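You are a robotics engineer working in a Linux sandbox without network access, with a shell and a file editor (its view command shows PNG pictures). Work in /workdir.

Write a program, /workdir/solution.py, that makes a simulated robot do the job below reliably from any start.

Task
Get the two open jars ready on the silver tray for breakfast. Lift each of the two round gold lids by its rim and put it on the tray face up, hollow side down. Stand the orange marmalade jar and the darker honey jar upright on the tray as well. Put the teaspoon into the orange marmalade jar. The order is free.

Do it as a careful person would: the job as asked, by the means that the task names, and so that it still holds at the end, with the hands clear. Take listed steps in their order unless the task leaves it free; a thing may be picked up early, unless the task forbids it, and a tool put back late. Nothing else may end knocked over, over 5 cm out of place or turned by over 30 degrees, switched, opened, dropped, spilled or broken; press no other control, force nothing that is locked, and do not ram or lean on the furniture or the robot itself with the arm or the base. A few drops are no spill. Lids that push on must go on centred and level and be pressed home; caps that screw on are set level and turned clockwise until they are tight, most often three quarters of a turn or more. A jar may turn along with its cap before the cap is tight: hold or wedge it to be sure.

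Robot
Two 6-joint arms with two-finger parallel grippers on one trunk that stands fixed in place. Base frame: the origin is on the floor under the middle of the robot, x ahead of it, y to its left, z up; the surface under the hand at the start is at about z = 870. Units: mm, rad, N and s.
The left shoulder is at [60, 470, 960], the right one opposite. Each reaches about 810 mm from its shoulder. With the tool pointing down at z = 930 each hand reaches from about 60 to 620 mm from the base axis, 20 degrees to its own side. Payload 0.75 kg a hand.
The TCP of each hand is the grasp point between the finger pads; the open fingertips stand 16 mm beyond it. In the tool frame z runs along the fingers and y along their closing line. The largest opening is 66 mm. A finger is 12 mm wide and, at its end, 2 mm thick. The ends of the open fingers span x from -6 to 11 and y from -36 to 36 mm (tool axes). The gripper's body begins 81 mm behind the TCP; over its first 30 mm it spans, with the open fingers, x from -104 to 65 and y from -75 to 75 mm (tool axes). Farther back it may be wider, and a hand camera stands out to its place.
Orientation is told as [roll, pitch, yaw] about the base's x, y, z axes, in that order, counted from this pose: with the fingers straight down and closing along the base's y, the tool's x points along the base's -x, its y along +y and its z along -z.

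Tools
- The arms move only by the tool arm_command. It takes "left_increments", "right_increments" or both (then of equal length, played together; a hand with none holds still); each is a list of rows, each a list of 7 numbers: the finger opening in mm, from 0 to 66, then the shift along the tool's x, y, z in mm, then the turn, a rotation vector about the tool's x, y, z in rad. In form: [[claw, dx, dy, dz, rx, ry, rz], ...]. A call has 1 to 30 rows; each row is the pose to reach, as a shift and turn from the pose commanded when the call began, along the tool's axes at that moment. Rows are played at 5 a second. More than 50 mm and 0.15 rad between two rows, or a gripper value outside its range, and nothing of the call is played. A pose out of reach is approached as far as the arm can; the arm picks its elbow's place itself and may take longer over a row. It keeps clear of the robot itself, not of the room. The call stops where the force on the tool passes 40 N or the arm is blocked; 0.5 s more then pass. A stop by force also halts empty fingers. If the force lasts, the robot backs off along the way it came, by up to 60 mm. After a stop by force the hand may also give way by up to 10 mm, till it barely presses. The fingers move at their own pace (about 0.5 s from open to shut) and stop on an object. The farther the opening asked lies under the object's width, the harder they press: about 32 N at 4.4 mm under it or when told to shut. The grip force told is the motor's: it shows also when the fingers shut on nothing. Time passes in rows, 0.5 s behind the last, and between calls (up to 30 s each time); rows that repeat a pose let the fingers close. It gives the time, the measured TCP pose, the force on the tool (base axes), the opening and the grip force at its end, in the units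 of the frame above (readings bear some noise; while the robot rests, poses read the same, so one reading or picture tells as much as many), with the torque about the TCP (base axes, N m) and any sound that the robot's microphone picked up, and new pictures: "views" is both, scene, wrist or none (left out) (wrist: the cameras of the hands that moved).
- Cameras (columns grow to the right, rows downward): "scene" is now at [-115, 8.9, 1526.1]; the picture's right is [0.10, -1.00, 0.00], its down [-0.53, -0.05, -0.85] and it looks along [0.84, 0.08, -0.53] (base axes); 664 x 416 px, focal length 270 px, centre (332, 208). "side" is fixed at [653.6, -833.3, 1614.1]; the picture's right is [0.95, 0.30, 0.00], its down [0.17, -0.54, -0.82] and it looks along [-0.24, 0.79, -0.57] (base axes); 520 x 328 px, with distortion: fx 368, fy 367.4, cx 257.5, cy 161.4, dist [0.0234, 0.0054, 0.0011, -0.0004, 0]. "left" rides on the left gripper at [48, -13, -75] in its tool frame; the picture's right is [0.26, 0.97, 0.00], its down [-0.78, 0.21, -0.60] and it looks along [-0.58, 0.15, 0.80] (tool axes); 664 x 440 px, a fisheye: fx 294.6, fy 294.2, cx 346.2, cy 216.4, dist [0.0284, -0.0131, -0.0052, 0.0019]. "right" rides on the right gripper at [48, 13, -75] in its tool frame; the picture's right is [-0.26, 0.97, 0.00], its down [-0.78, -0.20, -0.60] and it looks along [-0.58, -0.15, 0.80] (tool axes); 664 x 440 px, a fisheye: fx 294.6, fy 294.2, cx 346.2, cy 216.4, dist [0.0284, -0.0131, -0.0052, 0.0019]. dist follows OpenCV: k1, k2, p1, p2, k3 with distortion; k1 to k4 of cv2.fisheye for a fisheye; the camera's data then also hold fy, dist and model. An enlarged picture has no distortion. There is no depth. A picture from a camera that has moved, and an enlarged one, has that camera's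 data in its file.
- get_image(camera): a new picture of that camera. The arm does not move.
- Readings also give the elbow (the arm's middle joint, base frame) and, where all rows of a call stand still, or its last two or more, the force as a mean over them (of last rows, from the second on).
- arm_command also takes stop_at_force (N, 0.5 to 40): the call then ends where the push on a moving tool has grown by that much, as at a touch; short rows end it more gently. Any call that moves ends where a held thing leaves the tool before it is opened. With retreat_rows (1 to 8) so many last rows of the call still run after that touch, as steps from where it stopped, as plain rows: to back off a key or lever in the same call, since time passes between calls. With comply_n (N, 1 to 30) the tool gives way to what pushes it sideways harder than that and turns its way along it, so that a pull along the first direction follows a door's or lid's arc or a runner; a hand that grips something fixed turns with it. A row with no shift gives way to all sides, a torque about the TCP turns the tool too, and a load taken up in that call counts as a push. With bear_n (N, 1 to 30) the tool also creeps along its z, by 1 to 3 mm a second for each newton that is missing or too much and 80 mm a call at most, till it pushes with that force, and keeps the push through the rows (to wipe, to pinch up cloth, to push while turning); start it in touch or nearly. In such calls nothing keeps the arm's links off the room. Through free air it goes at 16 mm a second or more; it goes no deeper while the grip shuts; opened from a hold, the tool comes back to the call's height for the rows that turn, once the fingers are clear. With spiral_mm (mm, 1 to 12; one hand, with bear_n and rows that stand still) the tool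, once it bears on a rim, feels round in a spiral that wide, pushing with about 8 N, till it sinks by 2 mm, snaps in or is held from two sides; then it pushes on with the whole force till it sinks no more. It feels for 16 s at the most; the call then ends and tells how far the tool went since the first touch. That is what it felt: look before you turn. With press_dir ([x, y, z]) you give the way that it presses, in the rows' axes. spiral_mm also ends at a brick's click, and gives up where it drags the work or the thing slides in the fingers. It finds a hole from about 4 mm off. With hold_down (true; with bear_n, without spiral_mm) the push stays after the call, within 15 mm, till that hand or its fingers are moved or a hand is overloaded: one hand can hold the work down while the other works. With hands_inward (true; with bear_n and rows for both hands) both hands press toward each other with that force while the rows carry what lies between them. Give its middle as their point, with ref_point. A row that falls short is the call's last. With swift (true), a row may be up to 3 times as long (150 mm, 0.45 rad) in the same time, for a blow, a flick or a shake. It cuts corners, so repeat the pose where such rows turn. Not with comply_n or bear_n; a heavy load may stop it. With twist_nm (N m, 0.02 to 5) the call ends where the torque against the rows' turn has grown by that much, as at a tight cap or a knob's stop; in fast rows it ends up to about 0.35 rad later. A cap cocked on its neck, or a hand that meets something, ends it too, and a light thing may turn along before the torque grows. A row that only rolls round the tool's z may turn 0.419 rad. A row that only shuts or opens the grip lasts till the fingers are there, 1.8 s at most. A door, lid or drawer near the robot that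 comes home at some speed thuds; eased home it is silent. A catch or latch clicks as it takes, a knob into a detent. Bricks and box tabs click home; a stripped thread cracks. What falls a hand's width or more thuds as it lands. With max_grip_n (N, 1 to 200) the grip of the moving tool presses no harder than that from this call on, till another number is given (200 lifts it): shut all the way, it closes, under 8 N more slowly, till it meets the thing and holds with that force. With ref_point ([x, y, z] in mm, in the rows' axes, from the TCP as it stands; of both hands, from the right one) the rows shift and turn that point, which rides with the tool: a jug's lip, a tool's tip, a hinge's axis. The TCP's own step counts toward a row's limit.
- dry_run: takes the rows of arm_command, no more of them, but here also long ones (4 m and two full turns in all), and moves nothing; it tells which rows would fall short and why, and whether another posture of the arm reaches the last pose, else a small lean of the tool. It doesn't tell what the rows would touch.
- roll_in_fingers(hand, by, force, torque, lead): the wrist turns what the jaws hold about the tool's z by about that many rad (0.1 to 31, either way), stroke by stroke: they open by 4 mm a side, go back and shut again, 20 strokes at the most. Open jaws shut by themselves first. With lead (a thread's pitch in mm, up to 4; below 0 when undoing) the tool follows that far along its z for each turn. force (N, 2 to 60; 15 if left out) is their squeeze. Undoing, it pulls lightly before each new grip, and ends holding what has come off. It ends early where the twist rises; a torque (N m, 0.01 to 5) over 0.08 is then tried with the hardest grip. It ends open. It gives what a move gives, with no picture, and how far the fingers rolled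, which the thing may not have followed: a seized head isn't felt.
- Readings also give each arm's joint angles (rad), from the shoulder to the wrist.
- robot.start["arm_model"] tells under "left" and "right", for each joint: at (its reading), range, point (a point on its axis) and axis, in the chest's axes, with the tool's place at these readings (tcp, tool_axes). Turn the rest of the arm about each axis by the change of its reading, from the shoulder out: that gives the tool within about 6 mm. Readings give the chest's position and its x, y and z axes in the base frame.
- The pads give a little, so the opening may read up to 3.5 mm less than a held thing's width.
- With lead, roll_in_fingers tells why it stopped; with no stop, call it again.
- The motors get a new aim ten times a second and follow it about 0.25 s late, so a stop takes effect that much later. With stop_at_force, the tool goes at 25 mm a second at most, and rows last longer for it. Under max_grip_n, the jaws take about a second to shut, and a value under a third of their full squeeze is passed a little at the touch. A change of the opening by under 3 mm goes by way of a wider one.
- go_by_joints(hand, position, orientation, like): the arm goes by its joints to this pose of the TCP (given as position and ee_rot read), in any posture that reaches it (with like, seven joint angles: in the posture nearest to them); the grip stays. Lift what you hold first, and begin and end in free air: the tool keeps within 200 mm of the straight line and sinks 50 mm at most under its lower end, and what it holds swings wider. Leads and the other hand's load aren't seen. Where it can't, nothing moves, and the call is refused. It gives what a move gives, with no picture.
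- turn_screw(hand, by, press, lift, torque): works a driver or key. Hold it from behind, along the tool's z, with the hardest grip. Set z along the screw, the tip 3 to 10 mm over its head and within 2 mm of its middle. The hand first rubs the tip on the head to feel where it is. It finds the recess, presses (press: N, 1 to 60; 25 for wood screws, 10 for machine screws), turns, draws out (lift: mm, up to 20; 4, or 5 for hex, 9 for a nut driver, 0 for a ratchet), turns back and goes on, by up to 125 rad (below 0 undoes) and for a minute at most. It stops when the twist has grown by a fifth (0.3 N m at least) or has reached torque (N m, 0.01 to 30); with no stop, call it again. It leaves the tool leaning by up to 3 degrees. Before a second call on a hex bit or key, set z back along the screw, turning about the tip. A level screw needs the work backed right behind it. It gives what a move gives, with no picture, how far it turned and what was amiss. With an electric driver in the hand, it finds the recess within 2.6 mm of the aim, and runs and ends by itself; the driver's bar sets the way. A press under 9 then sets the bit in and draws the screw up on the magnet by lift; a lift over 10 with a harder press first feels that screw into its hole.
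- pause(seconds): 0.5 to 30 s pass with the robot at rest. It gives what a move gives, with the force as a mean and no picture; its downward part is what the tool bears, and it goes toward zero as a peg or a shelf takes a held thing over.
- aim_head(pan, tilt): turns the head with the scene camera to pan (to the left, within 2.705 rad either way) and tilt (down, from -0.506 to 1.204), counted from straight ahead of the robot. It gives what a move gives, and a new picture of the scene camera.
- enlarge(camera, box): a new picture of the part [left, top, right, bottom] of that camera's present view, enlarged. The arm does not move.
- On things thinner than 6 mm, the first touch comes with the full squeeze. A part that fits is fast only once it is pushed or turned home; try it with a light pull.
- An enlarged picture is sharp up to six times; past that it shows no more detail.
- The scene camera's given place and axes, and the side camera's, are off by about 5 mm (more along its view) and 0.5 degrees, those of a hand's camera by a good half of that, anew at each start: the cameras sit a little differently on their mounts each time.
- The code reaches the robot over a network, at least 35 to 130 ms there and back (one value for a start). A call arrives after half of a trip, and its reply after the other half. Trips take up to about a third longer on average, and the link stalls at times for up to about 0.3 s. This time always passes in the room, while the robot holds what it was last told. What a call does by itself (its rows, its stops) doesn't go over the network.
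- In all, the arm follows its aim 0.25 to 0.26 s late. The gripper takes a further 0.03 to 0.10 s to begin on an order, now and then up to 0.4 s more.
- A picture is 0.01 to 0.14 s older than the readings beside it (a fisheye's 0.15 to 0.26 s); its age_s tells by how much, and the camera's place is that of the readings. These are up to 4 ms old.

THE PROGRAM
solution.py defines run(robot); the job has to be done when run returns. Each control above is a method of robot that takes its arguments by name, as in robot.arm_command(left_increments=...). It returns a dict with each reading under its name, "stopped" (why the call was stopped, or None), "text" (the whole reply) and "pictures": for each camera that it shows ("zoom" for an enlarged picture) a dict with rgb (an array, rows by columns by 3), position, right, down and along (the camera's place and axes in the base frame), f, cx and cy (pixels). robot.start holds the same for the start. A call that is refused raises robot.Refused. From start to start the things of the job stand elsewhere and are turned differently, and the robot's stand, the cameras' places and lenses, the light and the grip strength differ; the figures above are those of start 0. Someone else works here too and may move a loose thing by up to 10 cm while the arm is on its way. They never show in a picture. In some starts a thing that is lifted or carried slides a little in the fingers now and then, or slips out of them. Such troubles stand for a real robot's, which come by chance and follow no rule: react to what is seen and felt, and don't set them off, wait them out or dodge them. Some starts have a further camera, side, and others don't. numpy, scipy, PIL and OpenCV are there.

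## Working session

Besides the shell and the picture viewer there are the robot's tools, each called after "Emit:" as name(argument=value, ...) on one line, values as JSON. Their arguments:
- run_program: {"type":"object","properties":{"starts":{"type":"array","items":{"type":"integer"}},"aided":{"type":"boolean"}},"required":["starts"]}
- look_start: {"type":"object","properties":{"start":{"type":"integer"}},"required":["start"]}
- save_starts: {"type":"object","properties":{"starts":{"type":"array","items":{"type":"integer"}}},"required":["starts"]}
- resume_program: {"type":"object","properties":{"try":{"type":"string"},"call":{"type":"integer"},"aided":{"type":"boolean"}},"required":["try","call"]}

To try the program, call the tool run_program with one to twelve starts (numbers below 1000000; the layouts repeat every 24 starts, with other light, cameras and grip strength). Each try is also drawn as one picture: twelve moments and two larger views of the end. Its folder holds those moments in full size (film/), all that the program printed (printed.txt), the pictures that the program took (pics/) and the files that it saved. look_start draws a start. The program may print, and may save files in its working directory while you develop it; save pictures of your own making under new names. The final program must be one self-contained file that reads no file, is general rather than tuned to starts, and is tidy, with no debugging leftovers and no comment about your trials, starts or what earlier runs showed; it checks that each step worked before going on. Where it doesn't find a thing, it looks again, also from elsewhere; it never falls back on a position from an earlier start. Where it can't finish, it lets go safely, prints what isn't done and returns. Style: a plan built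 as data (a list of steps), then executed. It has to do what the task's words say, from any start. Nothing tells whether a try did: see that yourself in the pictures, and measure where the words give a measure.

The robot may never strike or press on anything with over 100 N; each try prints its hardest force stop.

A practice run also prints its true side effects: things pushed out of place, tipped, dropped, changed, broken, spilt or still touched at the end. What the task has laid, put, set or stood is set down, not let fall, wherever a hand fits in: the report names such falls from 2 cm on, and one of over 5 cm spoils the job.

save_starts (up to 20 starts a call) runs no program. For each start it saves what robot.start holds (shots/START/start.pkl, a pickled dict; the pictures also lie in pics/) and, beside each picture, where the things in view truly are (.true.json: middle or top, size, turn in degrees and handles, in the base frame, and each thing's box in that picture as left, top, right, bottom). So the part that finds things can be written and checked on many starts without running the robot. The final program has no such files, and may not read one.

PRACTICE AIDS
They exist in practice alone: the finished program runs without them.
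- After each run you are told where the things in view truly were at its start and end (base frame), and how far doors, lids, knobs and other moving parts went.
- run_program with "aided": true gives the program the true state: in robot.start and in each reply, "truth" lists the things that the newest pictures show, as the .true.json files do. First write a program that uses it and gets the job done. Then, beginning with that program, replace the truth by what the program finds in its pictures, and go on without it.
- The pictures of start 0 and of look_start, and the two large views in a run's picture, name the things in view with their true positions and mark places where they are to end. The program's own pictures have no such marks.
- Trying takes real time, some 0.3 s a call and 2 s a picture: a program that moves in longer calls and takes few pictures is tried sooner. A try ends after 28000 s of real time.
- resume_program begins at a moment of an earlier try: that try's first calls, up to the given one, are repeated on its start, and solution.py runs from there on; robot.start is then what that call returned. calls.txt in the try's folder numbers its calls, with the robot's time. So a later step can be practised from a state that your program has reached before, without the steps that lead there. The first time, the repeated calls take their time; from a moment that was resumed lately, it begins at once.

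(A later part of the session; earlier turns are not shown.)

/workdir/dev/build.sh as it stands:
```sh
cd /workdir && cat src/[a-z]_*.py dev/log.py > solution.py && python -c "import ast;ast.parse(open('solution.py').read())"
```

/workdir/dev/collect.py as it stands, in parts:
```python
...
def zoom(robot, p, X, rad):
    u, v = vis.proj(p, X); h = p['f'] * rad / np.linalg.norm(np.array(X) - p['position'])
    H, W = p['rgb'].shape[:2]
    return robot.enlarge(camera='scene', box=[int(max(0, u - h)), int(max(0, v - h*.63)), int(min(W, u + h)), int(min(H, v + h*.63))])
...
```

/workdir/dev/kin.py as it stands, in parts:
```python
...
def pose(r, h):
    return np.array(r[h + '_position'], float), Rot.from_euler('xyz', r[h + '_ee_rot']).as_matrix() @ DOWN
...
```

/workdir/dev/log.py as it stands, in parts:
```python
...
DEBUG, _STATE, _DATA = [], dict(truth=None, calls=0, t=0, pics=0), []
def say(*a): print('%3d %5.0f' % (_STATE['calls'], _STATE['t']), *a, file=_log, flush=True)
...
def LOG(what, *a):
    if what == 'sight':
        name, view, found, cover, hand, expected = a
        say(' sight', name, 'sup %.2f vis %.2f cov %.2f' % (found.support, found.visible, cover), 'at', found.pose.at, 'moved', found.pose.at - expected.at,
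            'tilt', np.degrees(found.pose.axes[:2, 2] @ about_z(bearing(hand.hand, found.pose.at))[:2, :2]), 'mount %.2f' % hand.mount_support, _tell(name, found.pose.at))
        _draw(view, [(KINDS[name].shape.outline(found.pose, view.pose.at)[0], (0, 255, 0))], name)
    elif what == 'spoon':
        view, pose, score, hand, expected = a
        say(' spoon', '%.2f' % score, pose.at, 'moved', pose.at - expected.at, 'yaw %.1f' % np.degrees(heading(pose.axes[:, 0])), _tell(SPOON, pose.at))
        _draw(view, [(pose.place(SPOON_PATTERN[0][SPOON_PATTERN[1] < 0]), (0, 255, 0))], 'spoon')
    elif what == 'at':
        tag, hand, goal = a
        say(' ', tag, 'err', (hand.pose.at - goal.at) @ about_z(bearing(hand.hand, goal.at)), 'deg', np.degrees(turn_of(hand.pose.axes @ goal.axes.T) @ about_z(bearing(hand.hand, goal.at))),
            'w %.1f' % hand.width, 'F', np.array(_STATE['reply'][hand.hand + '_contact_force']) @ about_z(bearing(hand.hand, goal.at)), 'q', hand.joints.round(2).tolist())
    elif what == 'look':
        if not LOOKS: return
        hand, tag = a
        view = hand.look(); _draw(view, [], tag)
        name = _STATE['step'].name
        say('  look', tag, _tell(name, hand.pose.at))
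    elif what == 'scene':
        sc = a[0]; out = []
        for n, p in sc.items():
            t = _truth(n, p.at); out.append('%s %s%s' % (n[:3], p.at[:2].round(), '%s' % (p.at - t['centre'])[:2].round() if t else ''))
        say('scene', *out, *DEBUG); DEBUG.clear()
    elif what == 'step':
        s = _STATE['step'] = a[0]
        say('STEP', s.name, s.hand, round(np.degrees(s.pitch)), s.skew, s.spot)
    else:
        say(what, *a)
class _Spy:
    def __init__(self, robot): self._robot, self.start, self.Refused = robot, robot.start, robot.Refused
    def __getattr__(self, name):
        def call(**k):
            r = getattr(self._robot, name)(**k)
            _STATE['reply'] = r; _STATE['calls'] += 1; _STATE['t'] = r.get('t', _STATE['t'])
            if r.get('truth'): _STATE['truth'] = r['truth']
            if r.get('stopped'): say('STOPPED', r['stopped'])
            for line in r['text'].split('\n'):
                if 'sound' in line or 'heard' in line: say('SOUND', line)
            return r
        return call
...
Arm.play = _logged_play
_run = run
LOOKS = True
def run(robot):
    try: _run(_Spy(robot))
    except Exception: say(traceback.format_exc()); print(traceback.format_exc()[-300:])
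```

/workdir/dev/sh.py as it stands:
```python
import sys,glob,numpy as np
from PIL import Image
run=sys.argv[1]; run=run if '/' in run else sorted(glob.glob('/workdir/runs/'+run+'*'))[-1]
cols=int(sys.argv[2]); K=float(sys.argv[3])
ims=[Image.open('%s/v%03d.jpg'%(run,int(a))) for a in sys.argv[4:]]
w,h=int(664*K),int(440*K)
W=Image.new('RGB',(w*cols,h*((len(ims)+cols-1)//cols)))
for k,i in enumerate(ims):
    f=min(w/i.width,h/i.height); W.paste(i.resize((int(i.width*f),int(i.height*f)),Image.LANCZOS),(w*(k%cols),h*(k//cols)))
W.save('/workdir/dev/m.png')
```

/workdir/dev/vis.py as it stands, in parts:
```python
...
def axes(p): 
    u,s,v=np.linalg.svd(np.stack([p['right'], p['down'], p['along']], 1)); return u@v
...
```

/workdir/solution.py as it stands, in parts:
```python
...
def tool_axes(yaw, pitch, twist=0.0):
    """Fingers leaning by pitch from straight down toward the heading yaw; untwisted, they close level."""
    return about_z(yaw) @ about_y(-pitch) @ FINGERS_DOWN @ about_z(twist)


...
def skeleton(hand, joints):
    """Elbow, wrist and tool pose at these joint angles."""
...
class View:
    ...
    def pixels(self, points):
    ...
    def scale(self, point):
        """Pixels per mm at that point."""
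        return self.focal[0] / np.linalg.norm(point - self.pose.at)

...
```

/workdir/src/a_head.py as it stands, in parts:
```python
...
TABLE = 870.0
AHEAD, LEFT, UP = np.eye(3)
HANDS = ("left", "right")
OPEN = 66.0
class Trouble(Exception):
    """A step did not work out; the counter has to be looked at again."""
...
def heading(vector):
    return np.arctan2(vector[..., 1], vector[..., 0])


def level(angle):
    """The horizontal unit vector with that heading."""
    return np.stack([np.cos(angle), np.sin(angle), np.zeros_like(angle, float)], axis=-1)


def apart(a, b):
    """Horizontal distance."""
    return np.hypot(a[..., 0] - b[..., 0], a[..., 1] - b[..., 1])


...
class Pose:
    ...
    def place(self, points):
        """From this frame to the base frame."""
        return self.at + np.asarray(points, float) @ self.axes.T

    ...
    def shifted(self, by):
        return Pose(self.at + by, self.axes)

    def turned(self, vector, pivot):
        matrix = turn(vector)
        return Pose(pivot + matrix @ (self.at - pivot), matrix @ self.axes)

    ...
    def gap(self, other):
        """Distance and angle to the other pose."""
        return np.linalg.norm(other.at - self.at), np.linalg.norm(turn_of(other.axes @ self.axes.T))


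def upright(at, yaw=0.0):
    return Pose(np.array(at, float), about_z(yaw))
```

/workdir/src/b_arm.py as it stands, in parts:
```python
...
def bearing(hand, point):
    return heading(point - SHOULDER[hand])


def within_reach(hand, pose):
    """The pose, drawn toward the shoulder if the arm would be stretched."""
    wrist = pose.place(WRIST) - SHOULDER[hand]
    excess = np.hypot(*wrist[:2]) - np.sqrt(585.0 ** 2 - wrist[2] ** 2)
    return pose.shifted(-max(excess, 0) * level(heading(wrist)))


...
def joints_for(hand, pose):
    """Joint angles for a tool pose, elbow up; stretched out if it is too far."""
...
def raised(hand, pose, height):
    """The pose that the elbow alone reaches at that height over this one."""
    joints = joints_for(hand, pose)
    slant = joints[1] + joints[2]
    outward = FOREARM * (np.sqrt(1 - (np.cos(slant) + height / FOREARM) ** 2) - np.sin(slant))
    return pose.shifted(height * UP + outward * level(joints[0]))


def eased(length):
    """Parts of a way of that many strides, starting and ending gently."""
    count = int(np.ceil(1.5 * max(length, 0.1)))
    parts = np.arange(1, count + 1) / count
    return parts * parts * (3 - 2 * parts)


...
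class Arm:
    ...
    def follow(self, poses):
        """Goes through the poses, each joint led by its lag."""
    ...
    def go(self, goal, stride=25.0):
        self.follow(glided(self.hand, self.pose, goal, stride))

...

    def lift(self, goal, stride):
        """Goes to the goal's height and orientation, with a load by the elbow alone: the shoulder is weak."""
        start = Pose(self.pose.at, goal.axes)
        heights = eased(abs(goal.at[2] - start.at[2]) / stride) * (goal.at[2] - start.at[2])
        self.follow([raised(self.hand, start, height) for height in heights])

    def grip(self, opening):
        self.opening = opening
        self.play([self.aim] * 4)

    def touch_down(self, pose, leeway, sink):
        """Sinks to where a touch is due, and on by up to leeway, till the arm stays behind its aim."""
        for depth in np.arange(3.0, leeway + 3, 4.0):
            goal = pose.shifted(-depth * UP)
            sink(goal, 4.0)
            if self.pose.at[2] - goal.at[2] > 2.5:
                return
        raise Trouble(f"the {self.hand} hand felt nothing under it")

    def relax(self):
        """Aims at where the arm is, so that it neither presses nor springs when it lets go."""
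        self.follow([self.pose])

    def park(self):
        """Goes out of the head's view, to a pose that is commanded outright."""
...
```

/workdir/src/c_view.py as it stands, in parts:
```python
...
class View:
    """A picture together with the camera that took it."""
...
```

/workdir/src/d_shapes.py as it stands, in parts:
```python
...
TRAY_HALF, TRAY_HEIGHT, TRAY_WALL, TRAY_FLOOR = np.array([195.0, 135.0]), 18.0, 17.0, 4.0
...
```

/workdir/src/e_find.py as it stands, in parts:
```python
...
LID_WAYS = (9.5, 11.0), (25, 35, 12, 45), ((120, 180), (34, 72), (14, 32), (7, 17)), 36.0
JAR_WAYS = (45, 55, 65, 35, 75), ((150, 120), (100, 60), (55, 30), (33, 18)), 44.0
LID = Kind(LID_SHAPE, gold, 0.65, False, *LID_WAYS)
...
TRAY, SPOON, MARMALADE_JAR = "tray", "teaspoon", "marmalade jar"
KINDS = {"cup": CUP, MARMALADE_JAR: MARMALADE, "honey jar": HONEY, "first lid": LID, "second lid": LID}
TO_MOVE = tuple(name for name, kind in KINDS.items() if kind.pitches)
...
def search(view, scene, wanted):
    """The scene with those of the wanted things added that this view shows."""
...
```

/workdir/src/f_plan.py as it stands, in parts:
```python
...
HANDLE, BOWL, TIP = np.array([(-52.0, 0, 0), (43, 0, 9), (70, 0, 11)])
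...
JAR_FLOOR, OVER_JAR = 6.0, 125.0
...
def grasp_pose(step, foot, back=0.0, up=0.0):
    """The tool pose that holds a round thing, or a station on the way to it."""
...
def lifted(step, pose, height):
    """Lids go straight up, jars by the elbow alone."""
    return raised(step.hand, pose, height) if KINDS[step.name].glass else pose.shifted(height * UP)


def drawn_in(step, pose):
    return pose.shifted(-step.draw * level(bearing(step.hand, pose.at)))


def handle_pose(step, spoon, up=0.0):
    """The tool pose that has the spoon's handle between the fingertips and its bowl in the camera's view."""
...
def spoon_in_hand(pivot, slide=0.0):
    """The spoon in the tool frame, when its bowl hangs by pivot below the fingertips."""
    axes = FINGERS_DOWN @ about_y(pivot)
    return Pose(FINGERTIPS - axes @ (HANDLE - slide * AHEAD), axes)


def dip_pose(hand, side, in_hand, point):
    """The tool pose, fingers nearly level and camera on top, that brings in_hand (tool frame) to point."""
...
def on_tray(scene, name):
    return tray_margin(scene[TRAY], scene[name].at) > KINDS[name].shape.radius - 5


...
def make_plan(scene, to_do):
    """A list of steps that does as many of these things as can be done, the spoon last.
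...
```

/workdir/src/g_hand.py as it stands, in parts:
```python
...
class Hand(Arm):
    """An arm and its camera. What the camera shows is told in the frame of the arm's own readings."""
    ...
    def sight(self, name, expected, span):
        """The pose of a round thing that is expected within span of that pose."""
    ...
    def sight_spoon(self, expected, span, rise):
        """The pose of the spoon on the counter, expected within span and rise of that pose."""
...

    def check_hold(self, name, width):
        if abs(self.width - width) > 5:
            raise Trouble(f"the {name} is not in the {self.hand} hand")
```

```bash
cd /workdir && python - <<'E'
import re
p='src/g_hand.py'; s=open(p).read()
s=s[:s.index('    def check_hold')]+'''    def holds(self, name):
        least, most = (4, 14) if name == SPOON else (46, 63.5)
        return self.opening == 0 and least < self.width < most

    def check_hold(self, name):
        if not self.holds(name):
            raise Trouble(f"the {name} is not in the {self.hand} hand")


'''
open(p,'w').write(s)
p='src/e_find.py'; s=open(p).read()
s=s.replace("(33, 18)), 44.0","(33, 18)), 50.0")
open(p,'w').write(s)
E
cat > src/h_do.py <<'E'
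# ---------------------------------------------------------------- the steps

def take(hand, step, foot):
    """Closes in on a round thing by sight and grips it; returns its pose."""
    kind = KINDS[step.name]
    for station, span, within in zip(kind.approach[1:], (36, 9, 6), (14, 5, 3)):
        for _ in range(3):
            hand.go(grasp_pose(step, foot, *station))
            foot = hand.sight(step.name, foot, span)
            if hand.pose.gap(grasp_pose(step, foot, *station))[0] < within:
                break
    hand.go(grasp_pose(step, foot), 6.0)
    LOG('at', 'grasp', hand, grasp_pose(step, foot))
    hand.relax()
    hand.grip(0.0)
    LOG('at', 'gripped', hand, grasp_pose(step, foot))
    hand.check_hold(step.name)
    return foot


def carry(hand, step, foot, spot):
    """Lifts the gripped thing from foot and brings it over the spot."""
    kind = KINDS[step.name]
    grasp = Pose(hand.pose.at, grasp_pose(step, foot).axes)
    hand.load = float(kind.glass)
    if step.draw:
        hand.go(drawn_in(step, grasp), 5.0)
        LOG('at', 'drawn', hand, drawn_in(step, grasp))
    hand.rise(Pose(hand.pose.at + kind.lift * UP, grasp.axes), 10.0)
    LOG('at', 'lifted', hand, lifted(step, grasp, kind.lift))
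    LOG('look', hand, 'lifted')
    hand.check_hold(step.name)
    swing = (bearing(hand.hand, spot) - bearing(hand.hand, foot.at)) * UP
    over = lifted(step, grasp.turned(swing, foot.at).shifted(spot - foot.at + TRAY_FLOOR * UP), kind.lift - TRAY_FLOOR)
    hand.go(over, 15.0)
    LOG('at', 'carried', hand, over)
    LOG('look', hand, 'carried')
    hand.check_hold(step.name)


def set_down(hand, height):
    """Lowers the hand till what it holds stands; that is due when the TCP is at that height."""
    down = hand.pose.shifted((height - hand.pose.at[2]) * UP)
    hand.rise(down.shifted(12 * UP), 8.0)
    LOG('at', 'lowered', hand, down.shifted(12 * UP))
    hand.touch_down(down, 20)
    LOG('at', 'down', hand, down)
    LOG('look', hand, 'down')


def back_off(hand, stations):
    """Opens the hand and takes it out through the stations, given as (back, up)."""
    hand.load = 0.0
    if hand.opening != OPEN:
        hand.relax()
        hand.grip(OPEN)
    start, ahead = hand.pose, level(heading(hand.pose.axes[:, 2]))
    for (back, up), stride in zip(stations, (8.0, 25.0, 25.0)):
        hand.go(within_reach(hand.hand, start.shifted(up * UP - back * ahead)), stride)


def move(hand, step, scene):
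    """Takes a jar or a lid to the step's spot."""
    approach = KINDS[step.name].approach
    hand.swing(within_reach(hand.hand, grasp_pose(step, scene[step.name], *approach[0])))
    try:
        foot = take(hand, step, scene[step.name])
        height = hand.pose.at[2] + TRAY_FLOOR
        try:
            carry(hand, step, foot, step.spot + foot.at - scene[step.name].at)
        finally:
            if hand.holds(step.name):
                set_down(hand, height)
    finally:
        back_off(hand, (approach[3], approach[1], approach[0]))


def take_spoon(hand, step, spoon):
    """Pinches the end of the spoon's handle; returns the tool pose at which it did."""
    for up, span in ((90, 36), (30, 9)):
        hand.go(handle_pose(step, spoon, up))
        spoon = hand.sight_spoon(spoon, span, 12 if up > 50 else 6)
    hand.opening = 26.0
    hand.go(handle_pose(step, spoon, 18), 10.0)
    LOG('look', hand, 'spoon over')
    hand.touch_down(handle_pose(step, spoon, 12), 32)
    LOG('at', 'spoon down', hand, handle_pose(step, spoon))
    grasp = Pose(hand.pose.at, handle_pose(step, spoon).axes)
    hand.grip(0.0)
    LOG('at', 'spoon gripped', hand, handle_pose(step, spoon))
    LOG('look', hand, 'spoon gripped')
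    hand.go(grasp.shifted(30 * UP), 8.0)
    LOG('look', hand, 'spoon lifted')
    hand.check_hold(SPOON)
    return grasp


def dip(hand, step, scene):
    """Puts the teaspoon into the marmalade."""
    jar, above = scene[MARMALADE_JAR], handle_pose(step, scene[SPOON], 190)
    side = np.copysign(1, joints_for(hand.hand, above)[5])
    held = spoon_in_hand(0.07)
    over_jar = lambda height: dip_pose(hand.hand, side, held.place(TIP), jar.place(height * UP))
    hand.swing(over_jar(OVER_JAR + 20))
    for span in (30, 9):
        hand.go(over_jar(OVER_JAR))
        jar = hand.sight(MARMALADE_JAR, jar, span)
    hand.swing(above)
    grasp = take_spoon(hand, step, scene[SPOON])
    hand.go(within_reach(hand.hand, grasp.shifted(190 * UP)))
    hand.swing(over_jar(OVER_JAR + 20))
    for height in (OVER_JAR, 105, 80, 50, 25):
        hand.go(over_jar(height), 10.0)
        LOG('at', 'dip %d' % height, hand, over_jar(height))
        LOG('look', hand, 'dip %d' % height)
    hand.touch_down(over_jar(JAR_FLOOR + 8), 30)
    LOG('at', 'spoon in', hand, over_jar(JAR_FLOOR))
    LOG('look', hand, 'spoon in')
    hand.relax()
    hand.grip(40.0)
    LOG('look', hand, 'spoon free')
    hand.go(hand.pose.shifted(-50 * hand.pose.axes[:, 2] + 20 * UP), 10.0)
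    LOG('look', hand, 'spoon left')
    hand.opening = OPEN
    hand.go(hand.pose.shifted(120 * UP))
    LOG('look', hand, 'spoon left')


def head_view(robot, pan, tilt):
    """The middle band of the head's picture at twice the size."""
    rows, columns = robot.aim_head(pan=pan, tilt=tilt)["pictures"]["scene"]["rgb"].shape[:2]
    halves = [robot.enlarge(camera="scene", box=[left, rows // 4, left + columns // 2, rows // 4 + rows // 2])["pictures"]["zoom"]
              for left in (0, columns // 2)]
    return View({**halves[0], "rgb": np.hstack([half["rgb"] for half in halves])})


def survey(robot, known):
    return search(head_view(robot, 0.0, 0.76), {}, (*TO_MOVE, SPOON))


def run(robot):
    hands = {side: Hand(robot, side) for side in HANDS}
    for hand in hands.values():
        hand.park()
    scene, plan, dipped = {}, [], False
    for _ in range(10):
        expected, scene = scene, survey(robot, scene)
        LOG('scene', scene)
        if not plan or any(apart(scene[name].at, expected[name].at) > 20 for name in scene):
            plan = make_plan(scene, [*(name for name in TO_MOVE if not on_tray(scene, name)), *[SPOON] * (not dipped)])
        if not plan:
            break
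        step = plan.pop(0)
        LOG('step', step)
        hand = hands[step.hand]
        try:
            if step.name == SPOON:
                dipped = True
                dip(hand, step, scene)
            else:
                move(hand, step, scene)
                scene = {**scene, step.name: upright(step.spot)}
        except Trouble as trouble:
            LOG('TROUBLE', trouble)
            plan = []
        hand.park()


E
python - <<'E'
p='/workdir/src/b_arm.py'; s=open(p).read()
old=s[s.index('    def lift(self'):s.index('    def grip(self')]
s=s.replace(old,'''    def rise(self, goal, stride):
        """Goes up or down to the goal; with a load to its height by the elbow alone, for the shoulder is weak."""
        if not self.load:
            return self.go(goal, stride)
        start = Pose(self.pose.at, goal.axes)
        heights = eased(abs(goal.at[2] - start.at[2]) / stride) * (goal.at[2] - start.at[2])
        self.follow([raised(self.hand, start, height) for height in heights])

''')
old=s[s.index('    def touch_down(self'):s.index('    def relax(self')]
s=s.replace(old,'''    def touch_down(self, pose, leeway):
        """Sinks to where a touch is due, and on by up to leeway, till the arm stays behind its aim."""
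        for depth in np.arange(3.0, leeway + 3, 4.0):
            goal = pose.shifted(-depth * UP)
            self.rise(goal, 4.0)
            LOG('  touch', depth, '%.1f' % (self.pose.at[2] - goal.at[2]))
            if self.pose.at[2] - goal.at[2] > 2.5 + 4 * self.load:
                return
        raise Trouble(f"the {self.hand} hand felt nothing under it")

''')
open(p,'w').write(s)
p='/workdir/dev/log.py'; s=open(p).read()
s=s.replace("_run = run\n",'''_survey = survey
def _true_scene(known):
    T = _STATE['all']; P = lambda t: upright([*t['centre'][:2], TABLE], np.radians(t['yaw']))
    sc = {n: P(T[k]) for n, k in ((TRAY, 'baking tray'), (SPOON, 'teaspoon'), (MARMALADE_JAR, 'orange marmalade jar'), ('honey jar', 'honey jar'), ('first lid', 'lid1'), ('second lid', 'lid0')) if k in T}
    return sc
def survey(robot, known):
    if not TRUE_SURVEY: return _survey(robot, known)
    view = head_view(robot, 0.0, 0.76)
    cup = search(view, {TRAY: _true_scene(known)[TRAY]}, ()); DEBUG.clear()
    return {**cup, **_true_scene(known)}
_head_view = head_view
def head_view(robot, pan, tilt):
    view = _head_view(robot, pan, tilt)
    Image.fromarray(view.rgb.astype(np.uint8)).save('h%03d.png' % _STATE['calls'])
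    pickle.dump(dict(at=view.pose.at, axes=view.pose.axes, f=view.focal, c=view.middle, truth=dict(_STATE['all'])), open('h%03d.pkl' % _STATE['calls'], 'wb'))
    return view
TRUE_SURVEY = True
_run = run
''')
s=s.replace("            if r.get('truth'): _STATE['truth'] = r['truth']\n","""            if r.get('truth'): _note_truth(r['truth'])
""")
s=s.replace("class _Spy:","""def _note_truth(truth):
    _STATE['truth'] = truth; T = _STATE.setdefault('all', {})
    for t in truth:
        if 'size' not in t: continue
        n = t['name']
        if n == 'lid': n = 'lid%d' % (t['size'][0] > 60.5)
        mine = _STATE.get('step') and {'first lid': 'lid', 'second lid': 'lid', MARMALADE_JAR: 'orange marmalade jar'}.get(_STATE['step'].name, _STATE['step'].name) == t['name'] and _STATE.get('gripped')
        if n in T and not mine and (np.linalg.norm(np.subtract(T[n]['centre'], t['centre'])) > 4 or abs(T[n]['tilt'] - t['tilt']) > 4):
            say('MOVED', n, T[n]['centre'], '->', t['centre'], 'yaw', T[n]['yaw'], '->', t['yaw'], 'tilt', t['tilt'])
        T[n] = t
class _Spy:""")
s=s.replace("        s = _STATE['step'] = a[0]\n","        s = _STATE['step'] = a[0]; _STATE['gripped'] = False\n")
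s=s.replace("        tag, hand, goal = a\n","        tag, hand, goal = a\n        if 'gripped' in tag: _STATE['gripped'] = True\n")
s=s.replace("s.skew, s.spot)","s.skew, s.draw, s.spot)")
s=s.replace("def run(robot):\n    try:","def run(robot):\n    if robot.start.get('truth'): _note_truth(robot.start['truth'])\n    try:")
open(p,'w').write(s)
E
sh dev/build.sh; sed -n 105,112p runs/015_start0/calls.txt
```

```text
105 167.7 s arm_command
106 169.4 s arm_command
107 169.4 s get_image
108 171.3 s arm_command
109 175.7 s arm_command
110 176.4 s go_by_joints
111 183.0 s arm_command
112 184.0 s arm_command
```

Emit:
resume_program(try="015_start0", call=110, aided=true)

```text
start 0: the program ran to its end; ended at 221 s after 28 calls; force stops 1, the hardest at 40 N; side effects: teaspoon is still touched; picture: runs/016_start0/film.png
truly, at the start (base frame, mm): lid middle [470.0, 356.0, 877.0], turned -180.0 degrees; baking tray middle [560.0, 96.0, 879.0], turned -90.0 degrees; lid middle [470.0, -164.0, 877.0], turned -180.0 degrees; honey jar middle [660.0, -283.0, 918.0], turned -17.0 degrees; orange marmalade jar middle [702.0, 359.0, 921.0], turned 30.0 degrees; teaspoon middle [361.0, 286.0, 877.0], turned -111.0 degrees; hob power key middle [399.0, -775.0, 874.0], slid to -0.0 (shut 0.0, open 2.0)
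truly, at the end (base frame, mm): lid middle [539.0, 168.0, 881.0], turned 167.0 degrees; baking tray middle [560.0, 96.0, 879.0], turned -90.0 degrees; lid middle [526.0, 15.0, 881.0], turned -171.0 degrees; honey jar middle [602.0, -16.0, 922.0], turned 1.0 degrees; orange marmalade jar middle [596.0, 86.0, 925.0], turned 6.0 degrees; teaspoon middle [332.0, 621.0, 1134.0], turned 28.0 degrees; hob power key middle [399.0, -775.0, 874.0], slid to -0.0 (shut 0.0, open 2.0); hob minus key middle [399.0, -815.0, 874.0], slid to -0.0 (shut 0.0, open 2.0); hob plus key middle [399.0, -855.0, 874.0], slid to -0.0 (shut 0.0, open 2.0); hob one zone key middle [399.0, -915.0, 874.0], slid to -0.0 (shut 0.0, open 2.0)
truly, parts that move: hob power key slides from 0 (shut) to 2 (open) mm: -0 at the start, -0 to -0 on the way, -0 at the end; hob minus key slides from 0 (shut) to 2 (open) mm: -0 at the start, -0 to -0 on the way, -0 at the end; hob plus key slides from 0 (shut) to 2 (open) mm: -0 at the start, -0 to -0 on the way, -0 at the end; hob one zone key slides from 0 (shut) to 2 (open) mm: -0 at the start, -0 to -0 on the way, -0 at the end; island upper wide drawer slides from 0 (shut) to 430 (open) mm: 0 at the start, 0 to 0 on the way, 0 at the end
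```

```bash
cd /workdir && cut -c1-250 runs/016_start0/log.txt; cat runs/016_start0/joints.txt | tail -8; ls runs/016_start0
```

```text
  5   179 scene tra [560.  96.][0. 0.] cup [857. 151.] tea [361. 286.][0. 0.] mar [596.  86.][0. 0.] hon [602. -16.][0. 0.] fir [539. 168.][0. 0.] sec [526.  15.][0. 0.]
  5   179 STEP teaspoon left 8 0.0 0.0 None
  9   192  sight marmalade jar sup 0.82 vis 1.00 cov 0.79 at [593.5  99.2 866.9] moved [-2.5 13.2 -3.1] tilt [ 4.6 -3.4] mount 1.00 true [596.0, 86.0] foot [874.0, 977.0] tilt 0 yaw 6.0
 11   194  sight marmalade jar sup 0.77 vis 1.00 cov 0.76 at [593.   99.6 865.6] moved [-0.5  0.3 -1.4] tilt [ 5.1 -4.1] mount 1.00 true [596.0, 86.0] foot [874.0, 977.0] tilt 0 yaw 6.0
 14   202  spoon 0.77 [355. 295. 864.] moved [-6.  9. -6.] yaw -114.4 true [361.0, 286.0] foot [870.0, 884.0] tilt 0 yaw -111.0
 16   204  spoon 0.63 [355. 289. 864.] moved [ 0. -6.  0.] yaw -114.4 true [361.0, 286.0] foot [870.0, 884.0] tilt 0 yaw -111.0
 18   206   look spoon over true [361.0, 286.0] foot [870.0, 884.0] tilt 0 yaw -111.0
 19   208   touch 3.0 -0.5
 20   209   touch 7.0 1.5
 21   210   touch 11.0 5.5
 21   210   spoon down err [0.4 0.9 6.5] deg [ 0.2 -0.6  0. ] w 26.9 F [ 1.7  2.7 21.6] q [-0.32, 0.11, 2.04, 0.16, 0.98, 1.6]
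 22   211 MOVED teaspoon [361.0, 286.0, 877.0] -> [359.0, 286.0, 877.0] yaw -111.0 -> -111.0 tilt 5
 22   211 STOPPED stopped in row 1 (left hand): the force on the tool passed its limit at 40 N (the readings are from after the stop); the commanded pose is now the measured one
 22   211 TROUBLE the left arm was stopped: stopped in row 1 (left hand): the force on the tool passed its limit at 40 N (the readings are from after the stop); the commanded pose is now the measured one
 23   217 MOVED teaspoon [359.0, 286.0, 877.0] -> [335.0, 619.0, 1138.0] yaw -111.0 -> 26.0 tilt 12
 24   219 MOVED teaspoon [335.0, 619.0, 1138.0] -> [332.0, 621.0, 1141.0] yaw 26.0 -> 28.0 tilt 13
 25   219 MOVED teaspoon [332.0, 621.0, 1141.0] -> [332.0, 621.0, 1135.0] yaw 28.0 -> 28.0 tilt 13
 28   220 scene tra [560.  96.][0. 0.] cup [857. 151.] tea [332. 621.][0. 0.] mar [596.  86.][0. 0.] hon [602. -16.][0. 0.] fir [539. 168.][0. 0.] sec [526.  15.][0. 0.]
13 l n 7 q  -325     0  1858   179  1280  1515 | lag     0     2    -3    -7     7     3 | z 976.8 F [1.2 0.6 7.6]
15 l n 6 q  -308    73  2005   167  1073  1604 | lag    -6     1    -3    -2     8    -8 | z 911.0 F [ 1.4 -0.5  7.1]
17 l n 4 q  -324   100  2016   165  1036  1594 | lag     0     3    -5    -2    10    -2 | z 898.9 F [0.  0.5 5.4]
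19 l n 5 q  -320   114  2036   163   996  1605 | lag    -2     1     3    -2    -1     3 | z 888.8 F [ 2.2 -0.9  6.1]
20 l n 3 q  -319   119  2038   163   991  1604 | lag     1    -2    -2    -2     7     4 | z 886.8 F [ 4.4  1.3 14.9]
21 l n 4 q  -320   114  2044   161   980  1604 | lag     4   -14    -1    -3    10     0 | z 886.8 F [ 1.9  2.5 21.6]
22 l n 4 q  -321   114  2045   164   977  1599 | lag     3   -14     0     0     7    -5 | z 886.6 F [3.1 0.2 0.1]
24 l n33 q   506  -275  1512    10  1905     0 | lag     3    27    -6    10    11     1 | z 1163.3 F [ 0.9 -0.9 -8.9]
calls.txt
film
film.png
h005.pkl
h005.png
h028.pkl
h028.png
joints.txt
log.txt
pics
printed.txt
solution.py
v009.jpg
v011.jpg
v014.jpg
v016.jpg
v018.jpg
```

```bash
cd /workdir && python - <<'E'
p='/workdir/src/b_arm.py'; s=open(p).read()
s=s.replace("""2.5 + 4 * self.load:
                return
""","""2.5 + 4 * self.load:
                self.load = 0.0
                return self.relax()
""")
open(p,'w').write(s)
p='/workdir/src/h_do.py'; s=open(p).read()
s=s.replace("""    LOG('look', hand, 'spoon in')
    hand.relax()
""","""    LOG('look', hand, 'spoon in')
""")
s=s.replace("""        hand.relax()
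        hand.grip(OPEN)""","""        hand.grip(OPEN)""")
open(p,'w').write(s)
E
sh dev/build.sh; python dev/sh.py 016 2 1 9 11
```

```text
(no output)
```

Emit:
resume_program(try="015_start0", call=110, aided=true)

```text
start 0: the program ran to its end; ended at 256 s after 53 calls; force stops 0; side effects: none; picture: runs/017_start0/film.png
truly, at the start (base frame, mm): lid middle [470.0, 356.0, 877.0], turned -180.0 degrees; baking tray middle [560.0, 96.0, 879.0], turned -90.0 degrees; lid middle [470.0, -164.0, 877.0], turned -180.0 degrees; honey jar middle [660.0, -283.0, 918.0], turned -17.0 degrees; orange marmalade jar middle [702.0, 359.0, 921.0], turned 30.0 degrees; teaspoon middle [361.0, 286.0, 877.0], turned -111.0 degrees; hob power key middle [399.0, -775.0, 874.0], slid to -0.0 (shut 0.0, open 2.0)
truly, at the end (base frame, mm): lid middle [539.0, 168.0, 881.0], turned 167.0 degrees; baking tray middle [560.0, 96.0, 879.0], turned -90.0 degrees; lid middle [526.0, 15.0, 881.0], turned -171.0 degrees; honey jar middle [602.0, -16.0, 922.0], turned 1.0 degrees; orange marmalade jar middle [596.0, 86.0, 925.0], turned 6.0 degrees; teaspoon middle [618.0, 137.0, 881.0], turned -56.0 degrees; hob power key middle [399.0, -775.0, 874.0], slid to -0.0 (shut 0.0, open 2.0); hob minus key middle [399.0, -815.0, 874.0], slid to -0.0 (shut 0.0, open 2.0); hob plus key middle [399.0, -855.0, 874.0], slid to -0.0 (shut 0.0, open 2.0); hob one zone key middle [399.0, -915.0, 874.0], slid to -0.0 (shut 0.0, open 2.0)
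truly, parts that move: hob power key slides from 0 (shut) to 2 (open) mm: -0 at the start, -0 to -0 on the way, -0 at the end; hob minus key slides from 0 (shut) to 2 (open) mm: -0 at the start, -0 to -0 on the way, -0 at the end; hob plus key slides from 0 (shut) to 2 (open) mm: -0 at the start, -0 to -0 on the way, -0 at the end; hob one zone key slides from 0 (shut) to 2 (open) mm: -0 at the start, -0 to -0 on the way, -0 at the end; island upper wide drawer slides from 0 (shut) to 430 (open) mm: 0 at the start, 0 to 0 on the way, 0 at the end
```

View /workdir/dev/m.png

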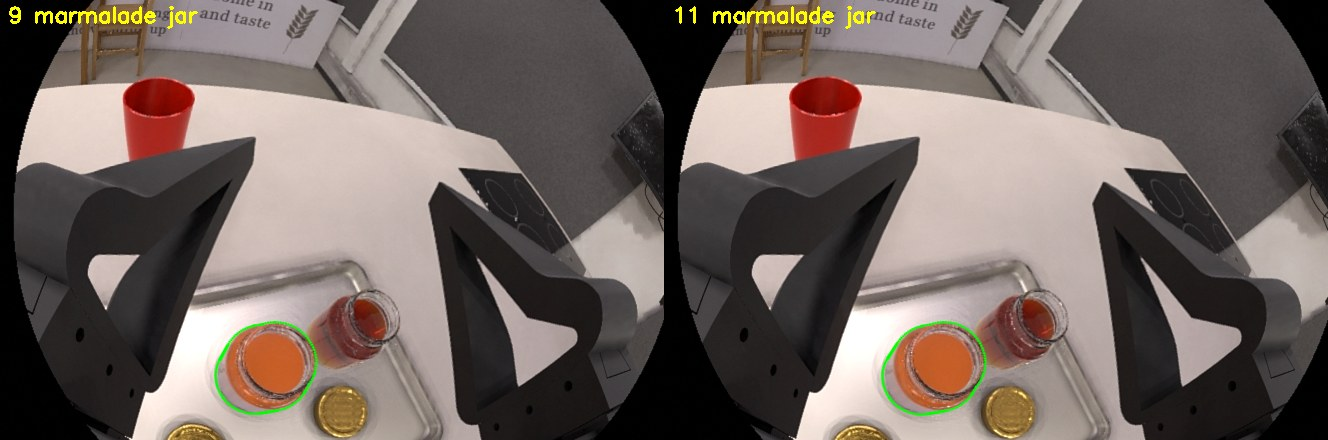

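```bash
cd /workdir && cut -c1-220 runs/017_start0/log.txt; ls runs/017_start0/v*.jpg | tr '\n' ' '
```

```text
  5   179 scene tra [560.  96.][0. 0.] cup [857. 151.] tea [361. 286.][0. 0.] mar [596.  86.][0. 0.] hon [602. -16.][0. 0.] fir [539. 168.][0. 0.] sec [526.  15.][0. 0.]
  5   179 STEP teaspoon left 8 0.0 0.0 None
  9   192  sight marmalade jar sup 0.82 vis 1.00 cov 0.81 at [593.9  99.5 866.9] moved [-2.1 13.5 -3.1] tilt [ 4.3 -3.9] mount 1.00 true [596.0, 86.0] foot [874.0, 977.0] tilt 0 yaw 6.0
 11   194  sight marmalade jar sup 0.83 vis 1.00 cov 0.79 at [594.1 100.6 865.9] moved [ 0.2  1.2 -0.9] tilt [ 4.9 -4.5] mount 1.00 true [596.0, 86.0] foot [874.0, 977.0] tilt 0 yaw 6.0
 14   202  spoon 0.76 [355. 294. 864.] moved [-6.  8. -6.] yaw -113.6 true [361.0, 286.0] foot [870.0, 884.0] tilt 0 yaw -111.0
 16   204  spoon 0.63 [354. 284. 862.] moved [ -1. -10.  -2.] yaw -112.7 true [361.0, 286.0] foot [870.0, 884.0] tilt 0 yaw -111.0
 18   206   look spoon over true [361.0, 286.0] foot [870.0, 884.0] tilt 0 yaw -111.0
 19   208   touch 3.0 0.4
 20   209   touch 7.0 3.7
 21   210   spoon down err [0.1 0.8 8.6] deg [ 0.1 -0.1  0.1] w 26.0 F [-0.6 -1.3 -3.3] q [-0.33, 0.11, 2.04, 0.16, 0.98, 1.56]
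 22   211   spoon gripped err [0.2 0.9 8.6] deg [ 0.1 -0.2  0. ] w 8.1 F [6.8 0.8 0.4] q [-0.33, 0.11, 2.05, 0.16, 0.98, 1.56]
 23   211   look spoon gripped true [360.0, 287.0] foot [869.0, 885.0] tilt 4 yaw -110.0
 25   213   look spoon lifted true [358.0, 286.0] foot [876.0, 919.0] tilt 12 yaw -110.0
 28   224   dip 125 err [-0.6  1.1  0.8] deg [ 0.2 -0.2  0.2] w 8.1 F [-0.7 -0.8  5.3] q [-0.59, 0.45, 1.28, -0.0, 0.08, 2.97]
 29   224   look dip 125 true [631.0, 85.0] foot [1002.0, 1144.0] tilt 100 yaw -81.0
 30   226   dip 105 err [-1.1  0.2  1.2] deg [-0.  -0.2  0. ] w 8.1 F [ 2.9 -0.9  6.9] q [-0.59, 0.45, 1.34, 0.0, 0.02, 2.97]
 31   226   look dip 105 true [631.0, 89.0] foot [982.0, 1125.0] tilt 100 yaw -81.0
 32   227   dip 80 err [-0.5  0.5  1.2] deg [ 0.1 -0.2  0.1] w 8.1 F [2.7 0.6 5.7] q [-0.58, 0.47, 1.4, -0.0, -0.06, 2.97]
 33   227   look dip 80 true [631.0, 93.0] foot [957.0, 1100.0] tilt 100 yaw -80.0
 34   229   dip 50 err [-0.7 -0.3  1.7] deg [-0.  -0.2 -0.2] w 8.1 F [ 2.8 -1.2  5. ] q [-0.58, 0.5, 1.46, 0.01, -0.15, 2.97]
 35   229   look dip 50 true [631.0, 95.0] foot [929.0, 1071.0] tilt 103 yaw -73.0
 36   231   dip 25 err [-0.2  0.5  2.5] deg [ 0.3 -0.   0. ] w 8.1 F [3.5 0.7 6.2] q [-0.58, 0.52, 1.5, -0.0, -0.21, 2.97]
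 37   231   look dip 25 true [634.0, 98.0] foot [905.0, 1046.0] tilt 105 yaw -66.0
 38   233   touch 3.0 2.1
 39   234   touch 7.0 3.2
 40   235   spoon in err [0.4 0.2 2.9] deg [0.  0.3 0.2] w 8.1 F [12.5 -0.1 -1.5] q [-0.58, 0.55, 1.52, -0.0, -0.25, 2.97]
 41   235   look spoon in true [635.0, 99.0] foot [888.0, 1028.0] tilt 106 yaw -64.0
 43   237   look spoon free true [628.0, 112.0] foot [867.0, 999.0] tilt 95 yaw -54.0
 45   240   look spoon left true [618.0, 137.0] foot [870.0, 893.0] tilt 18 yaw -56.0
 47   242   look spoon left true [618.0, 137.0] foot [870.0, 893.0] tilt 18 yaw -56.0
 53   255 scene tra [560.  96.][0. 0.] cup [857. 151.] tea [618. 137.][0. 0.] mar [596.  86.][0. 0.] hon [602. -16.][0. 0.] fir [539. 168.][0. 0.] sec [526.  15.][0. 0.]
runs/017_start0/v009.jpg runs/017_start0/v011.jpg runs/017_start0/v014.jpg runs/017_start0/v016.jpg runs/017_start0/v018.jpg runs/017_start0/v023.jpg runs/017_start0/v025.jpg runs/017_start0/v029.jpg runs/017_start0/v031.jpg runs/017_start0/v033.jpg runs/017_start0/v035.jpg runs/017_start0/v037.jpg runs/017_start0/v041.jpg runs/017_start0/v043.jpg runs/017_start0/v045.jpg runs/017_start0/v047.jpg 
```

```bash
cd /workdir && python dev/sh.py 017 3 0.75 16 18 23 25 29 31 35 41 43
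```

```text
(no output)
```

View /workdir/dev/m.png

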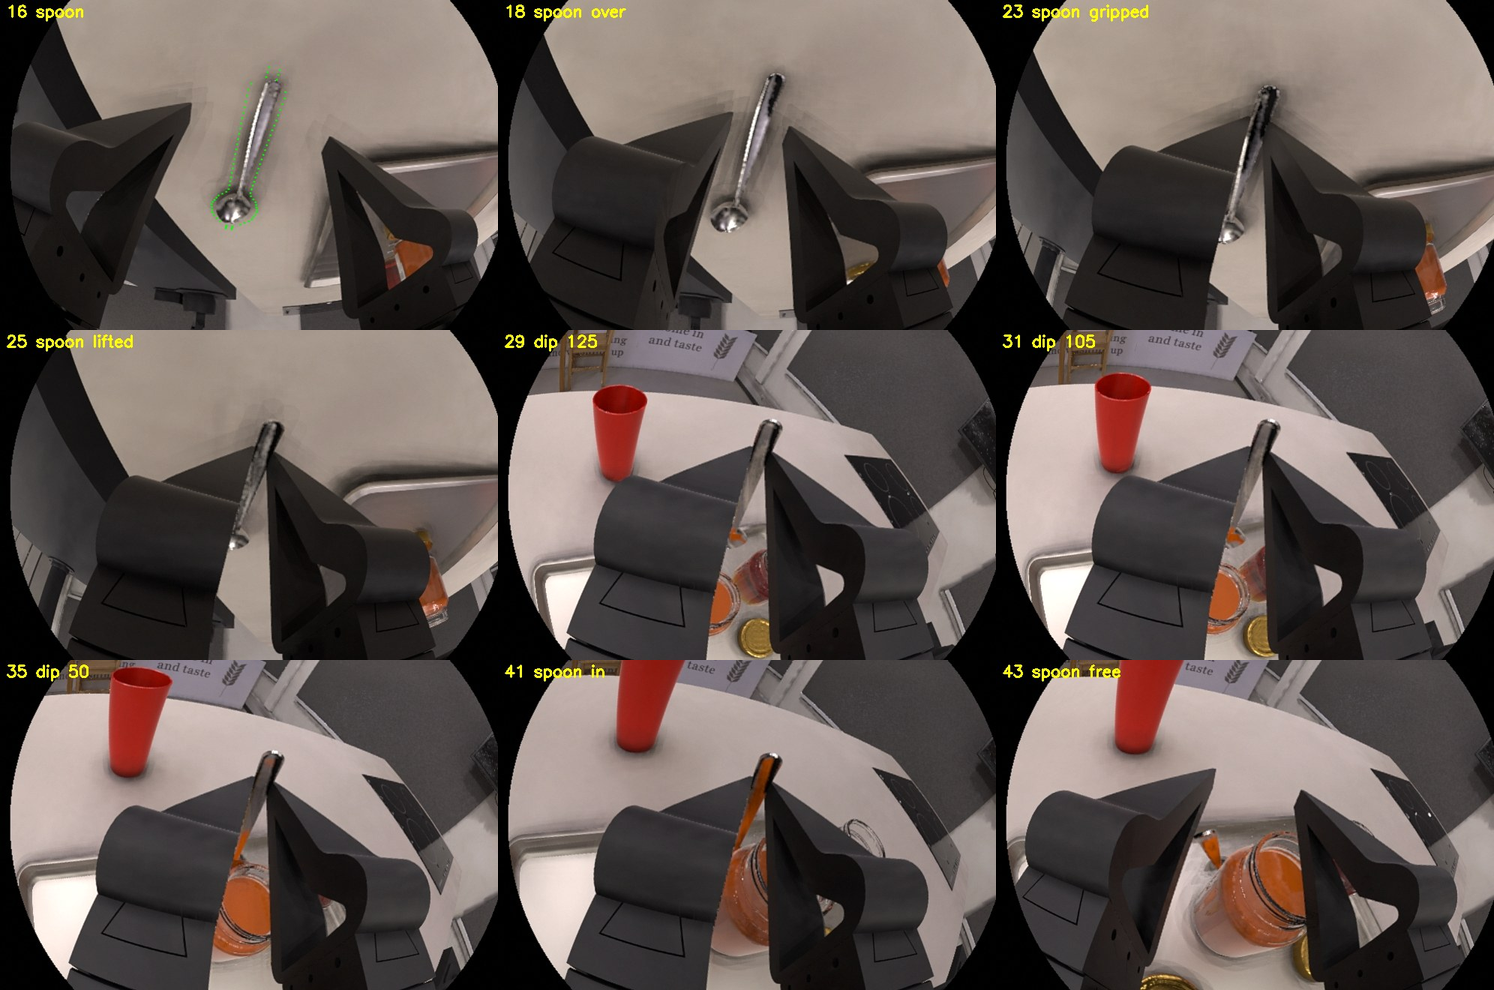

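```bash
cd /workdir && sed -n 128,142p runs/017_start0/calls.txt; cp solution.py dev/solution_keep.py; cat src/[a-g]_*.py > solution.py; cat >> solution.py <<'E'
DEBUG=[]
def LOG(*a): pass
def run(robot):
    h=Hand(robot,'left')
    for cam in ('side','scene'):
        v=View(robot.get_image(camera=cam)['pictures'][cam])
        for p,r in ((h.pose.place((-50,0,25)),130),(h.pose.place((0,0,12)),70)):
            u=v.pixels(p); k=r*v.scale(p)
            robot.enlarge(camera=cam,box=[int(u[0]-k*1.6),int(u[1]-k),int(u[0]+k*1.6),int(u[1]+k)])
    o=Hand(robot,'right'); o.aim=skeleton('right',np.array([-0.5,-0.28,1.53,0,1.89,0]))[2]
    p=h.pose.place((-40,0,25))
    axes=tool_axes(bearing('right',p),1.0,2.97)
    o.swing(within_reach('right',Pose(p-170*level(bearing('right',p))+30*UP,axes)))
    v=View(robot.get_image(camera='right')['pictures']['right'])
    for p,r in ((h.pose.place((-50,0,25)),90),(h.pose.place((0,0,12)),35)):
        u=v.pixels(p); k=r*v.scale(p)
        robot.enlarge(camera='right',box=[int(u[0]-k*1.5),int(u[1]-k),int(u[0]+k*1.5),int(u[1]+k)])
E
```

```text
128 206.0 s get_image
129 207.6 s arm_command
130 208.8 s arm_command
131 209.7 s arm_command
132 211.3 s arm_command
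133 211.3 s get_image
134 213.3 s arm_command
135 213.4 s get_image
136 216.2 s arm_command
137 222.1 s arm_command
138 223.9 s arm_command
139 223.9 s get_image
140 225.5 s arm_command
141 225.6 s get_image
142 227.2 s arm_command
```

Emit:
resume_program(try="017_start0", call=138)

```text
start 0: the program crashed; ended at 233 s after 10 calls; force stops 0; side effects: teaspoon is still touched; picture: runs/018_start0/film.png
truly, at the start (base frame, mm): lid middle [470.0, 356.0, 877.0], turned -180.0 degrees; baking tray middle [560.0, 96.0, 879.0], turned -90.0 degrees; lid middle [470.0, -164.0, 877.0], turned -180.0 degrees; honey jar middle [660.0, -283.0, 918.0], turned -17.0 degrees; orange marmalade jar middle [702.0, 359.0, 921.0], turned 30.0 degrees; teaspoon middle [361.0, 286.0, 877.0], turned -111.0 degrees; hob power key middle [399.0, -775.0, 874.0], slid to -0.0 (shut 0.0, open 2.0)
truly, at the end (base frame, mm): lid middle [539.0, 168.0, 881.0], turned 167.0 degrees; baking tray middle [560.0, 96.0, 879.0], turned -90.0 degrees; lid middle [526.0, 15.0, 881.0], turned -171.0 degrees; honey jar middle [602.0, -16.0, 922.0], turned 1.0 degrees; orange marmalade jar middle [596.0, 86.0, 925.0], turned 6.0 degrees; teaspoon middle [631.0, 87.0, 1073.0], turned -81.0 degrees; red cup middle [850.0, 146.0, 940.0], turned -180.0 degrees
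truly, parts that move: hob power key slides from 0 (shut) to 2 (open) mm: -0 at the start, -0 to -0 on the way, -0 at the end; hob minus key slides from 0 (shut) to 2 (open) mm: -0 at the start, -0 to -0 on the way, -0 at the end; hob plus key slides from 0 (shut) to 2 (open) mm: -0 at the start, -0 to -0 on the way, -0 at the end; hob one zone key slides from 0 (shut) to 2 (open) mm: -0 at the start, -0 to -0 on the way, -0 at the end; island upper wide drawer slides from 0 (shut) to 430 (open) mm: 0 at the start, 0 to 0 on the way, 0 at the end
Traceback (most recent call last):
  File "solution.py", line 1082, in run
    robot.enlarge(camera='right',box=[int(u[0]-k*1.5),int(u[1]-k),int(u[0]+k*1.5),int(u[1]+k)])
    ~~~~~~~~~~~~~^^^^^^^^^^^^^^^^^^^^^^^^^^^^^^^^^^^^^^^^^^^^^^^^^^^^^^^^^^^^^^^^^^^^^^^^^^^^^^
Refused: -96 is not a number from 0 to 440
```

```bash
cd /workdir && sh dev/build.sh; ls runs/018_start0/pics; python - <<'E'
from PIL import Image
import glob
fs=sorted(glob.glob('runs/018_start0/pics/*zoom.png'))+sorted(glob.glob('runs/018_start0/pics/*right.png'))[-1:]
W=Image.new('RGB',(664*3,440*2))
for k,f in enumerate(fs[-6:]): W.paste(Image.open(f),(664*(k%3),440*(k//3)))
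W.save('dev/m.png')
E
```

```text
169_side.json
169_side.png
170_zoom.json
170_zoom.png
171_zoom.json
171_zoom.png
172_scene.json
172_scene.png
173_zoom.json
173_zoom.png
174_zoom.json
174_zoom.png
177_right.json
177_right.png
```

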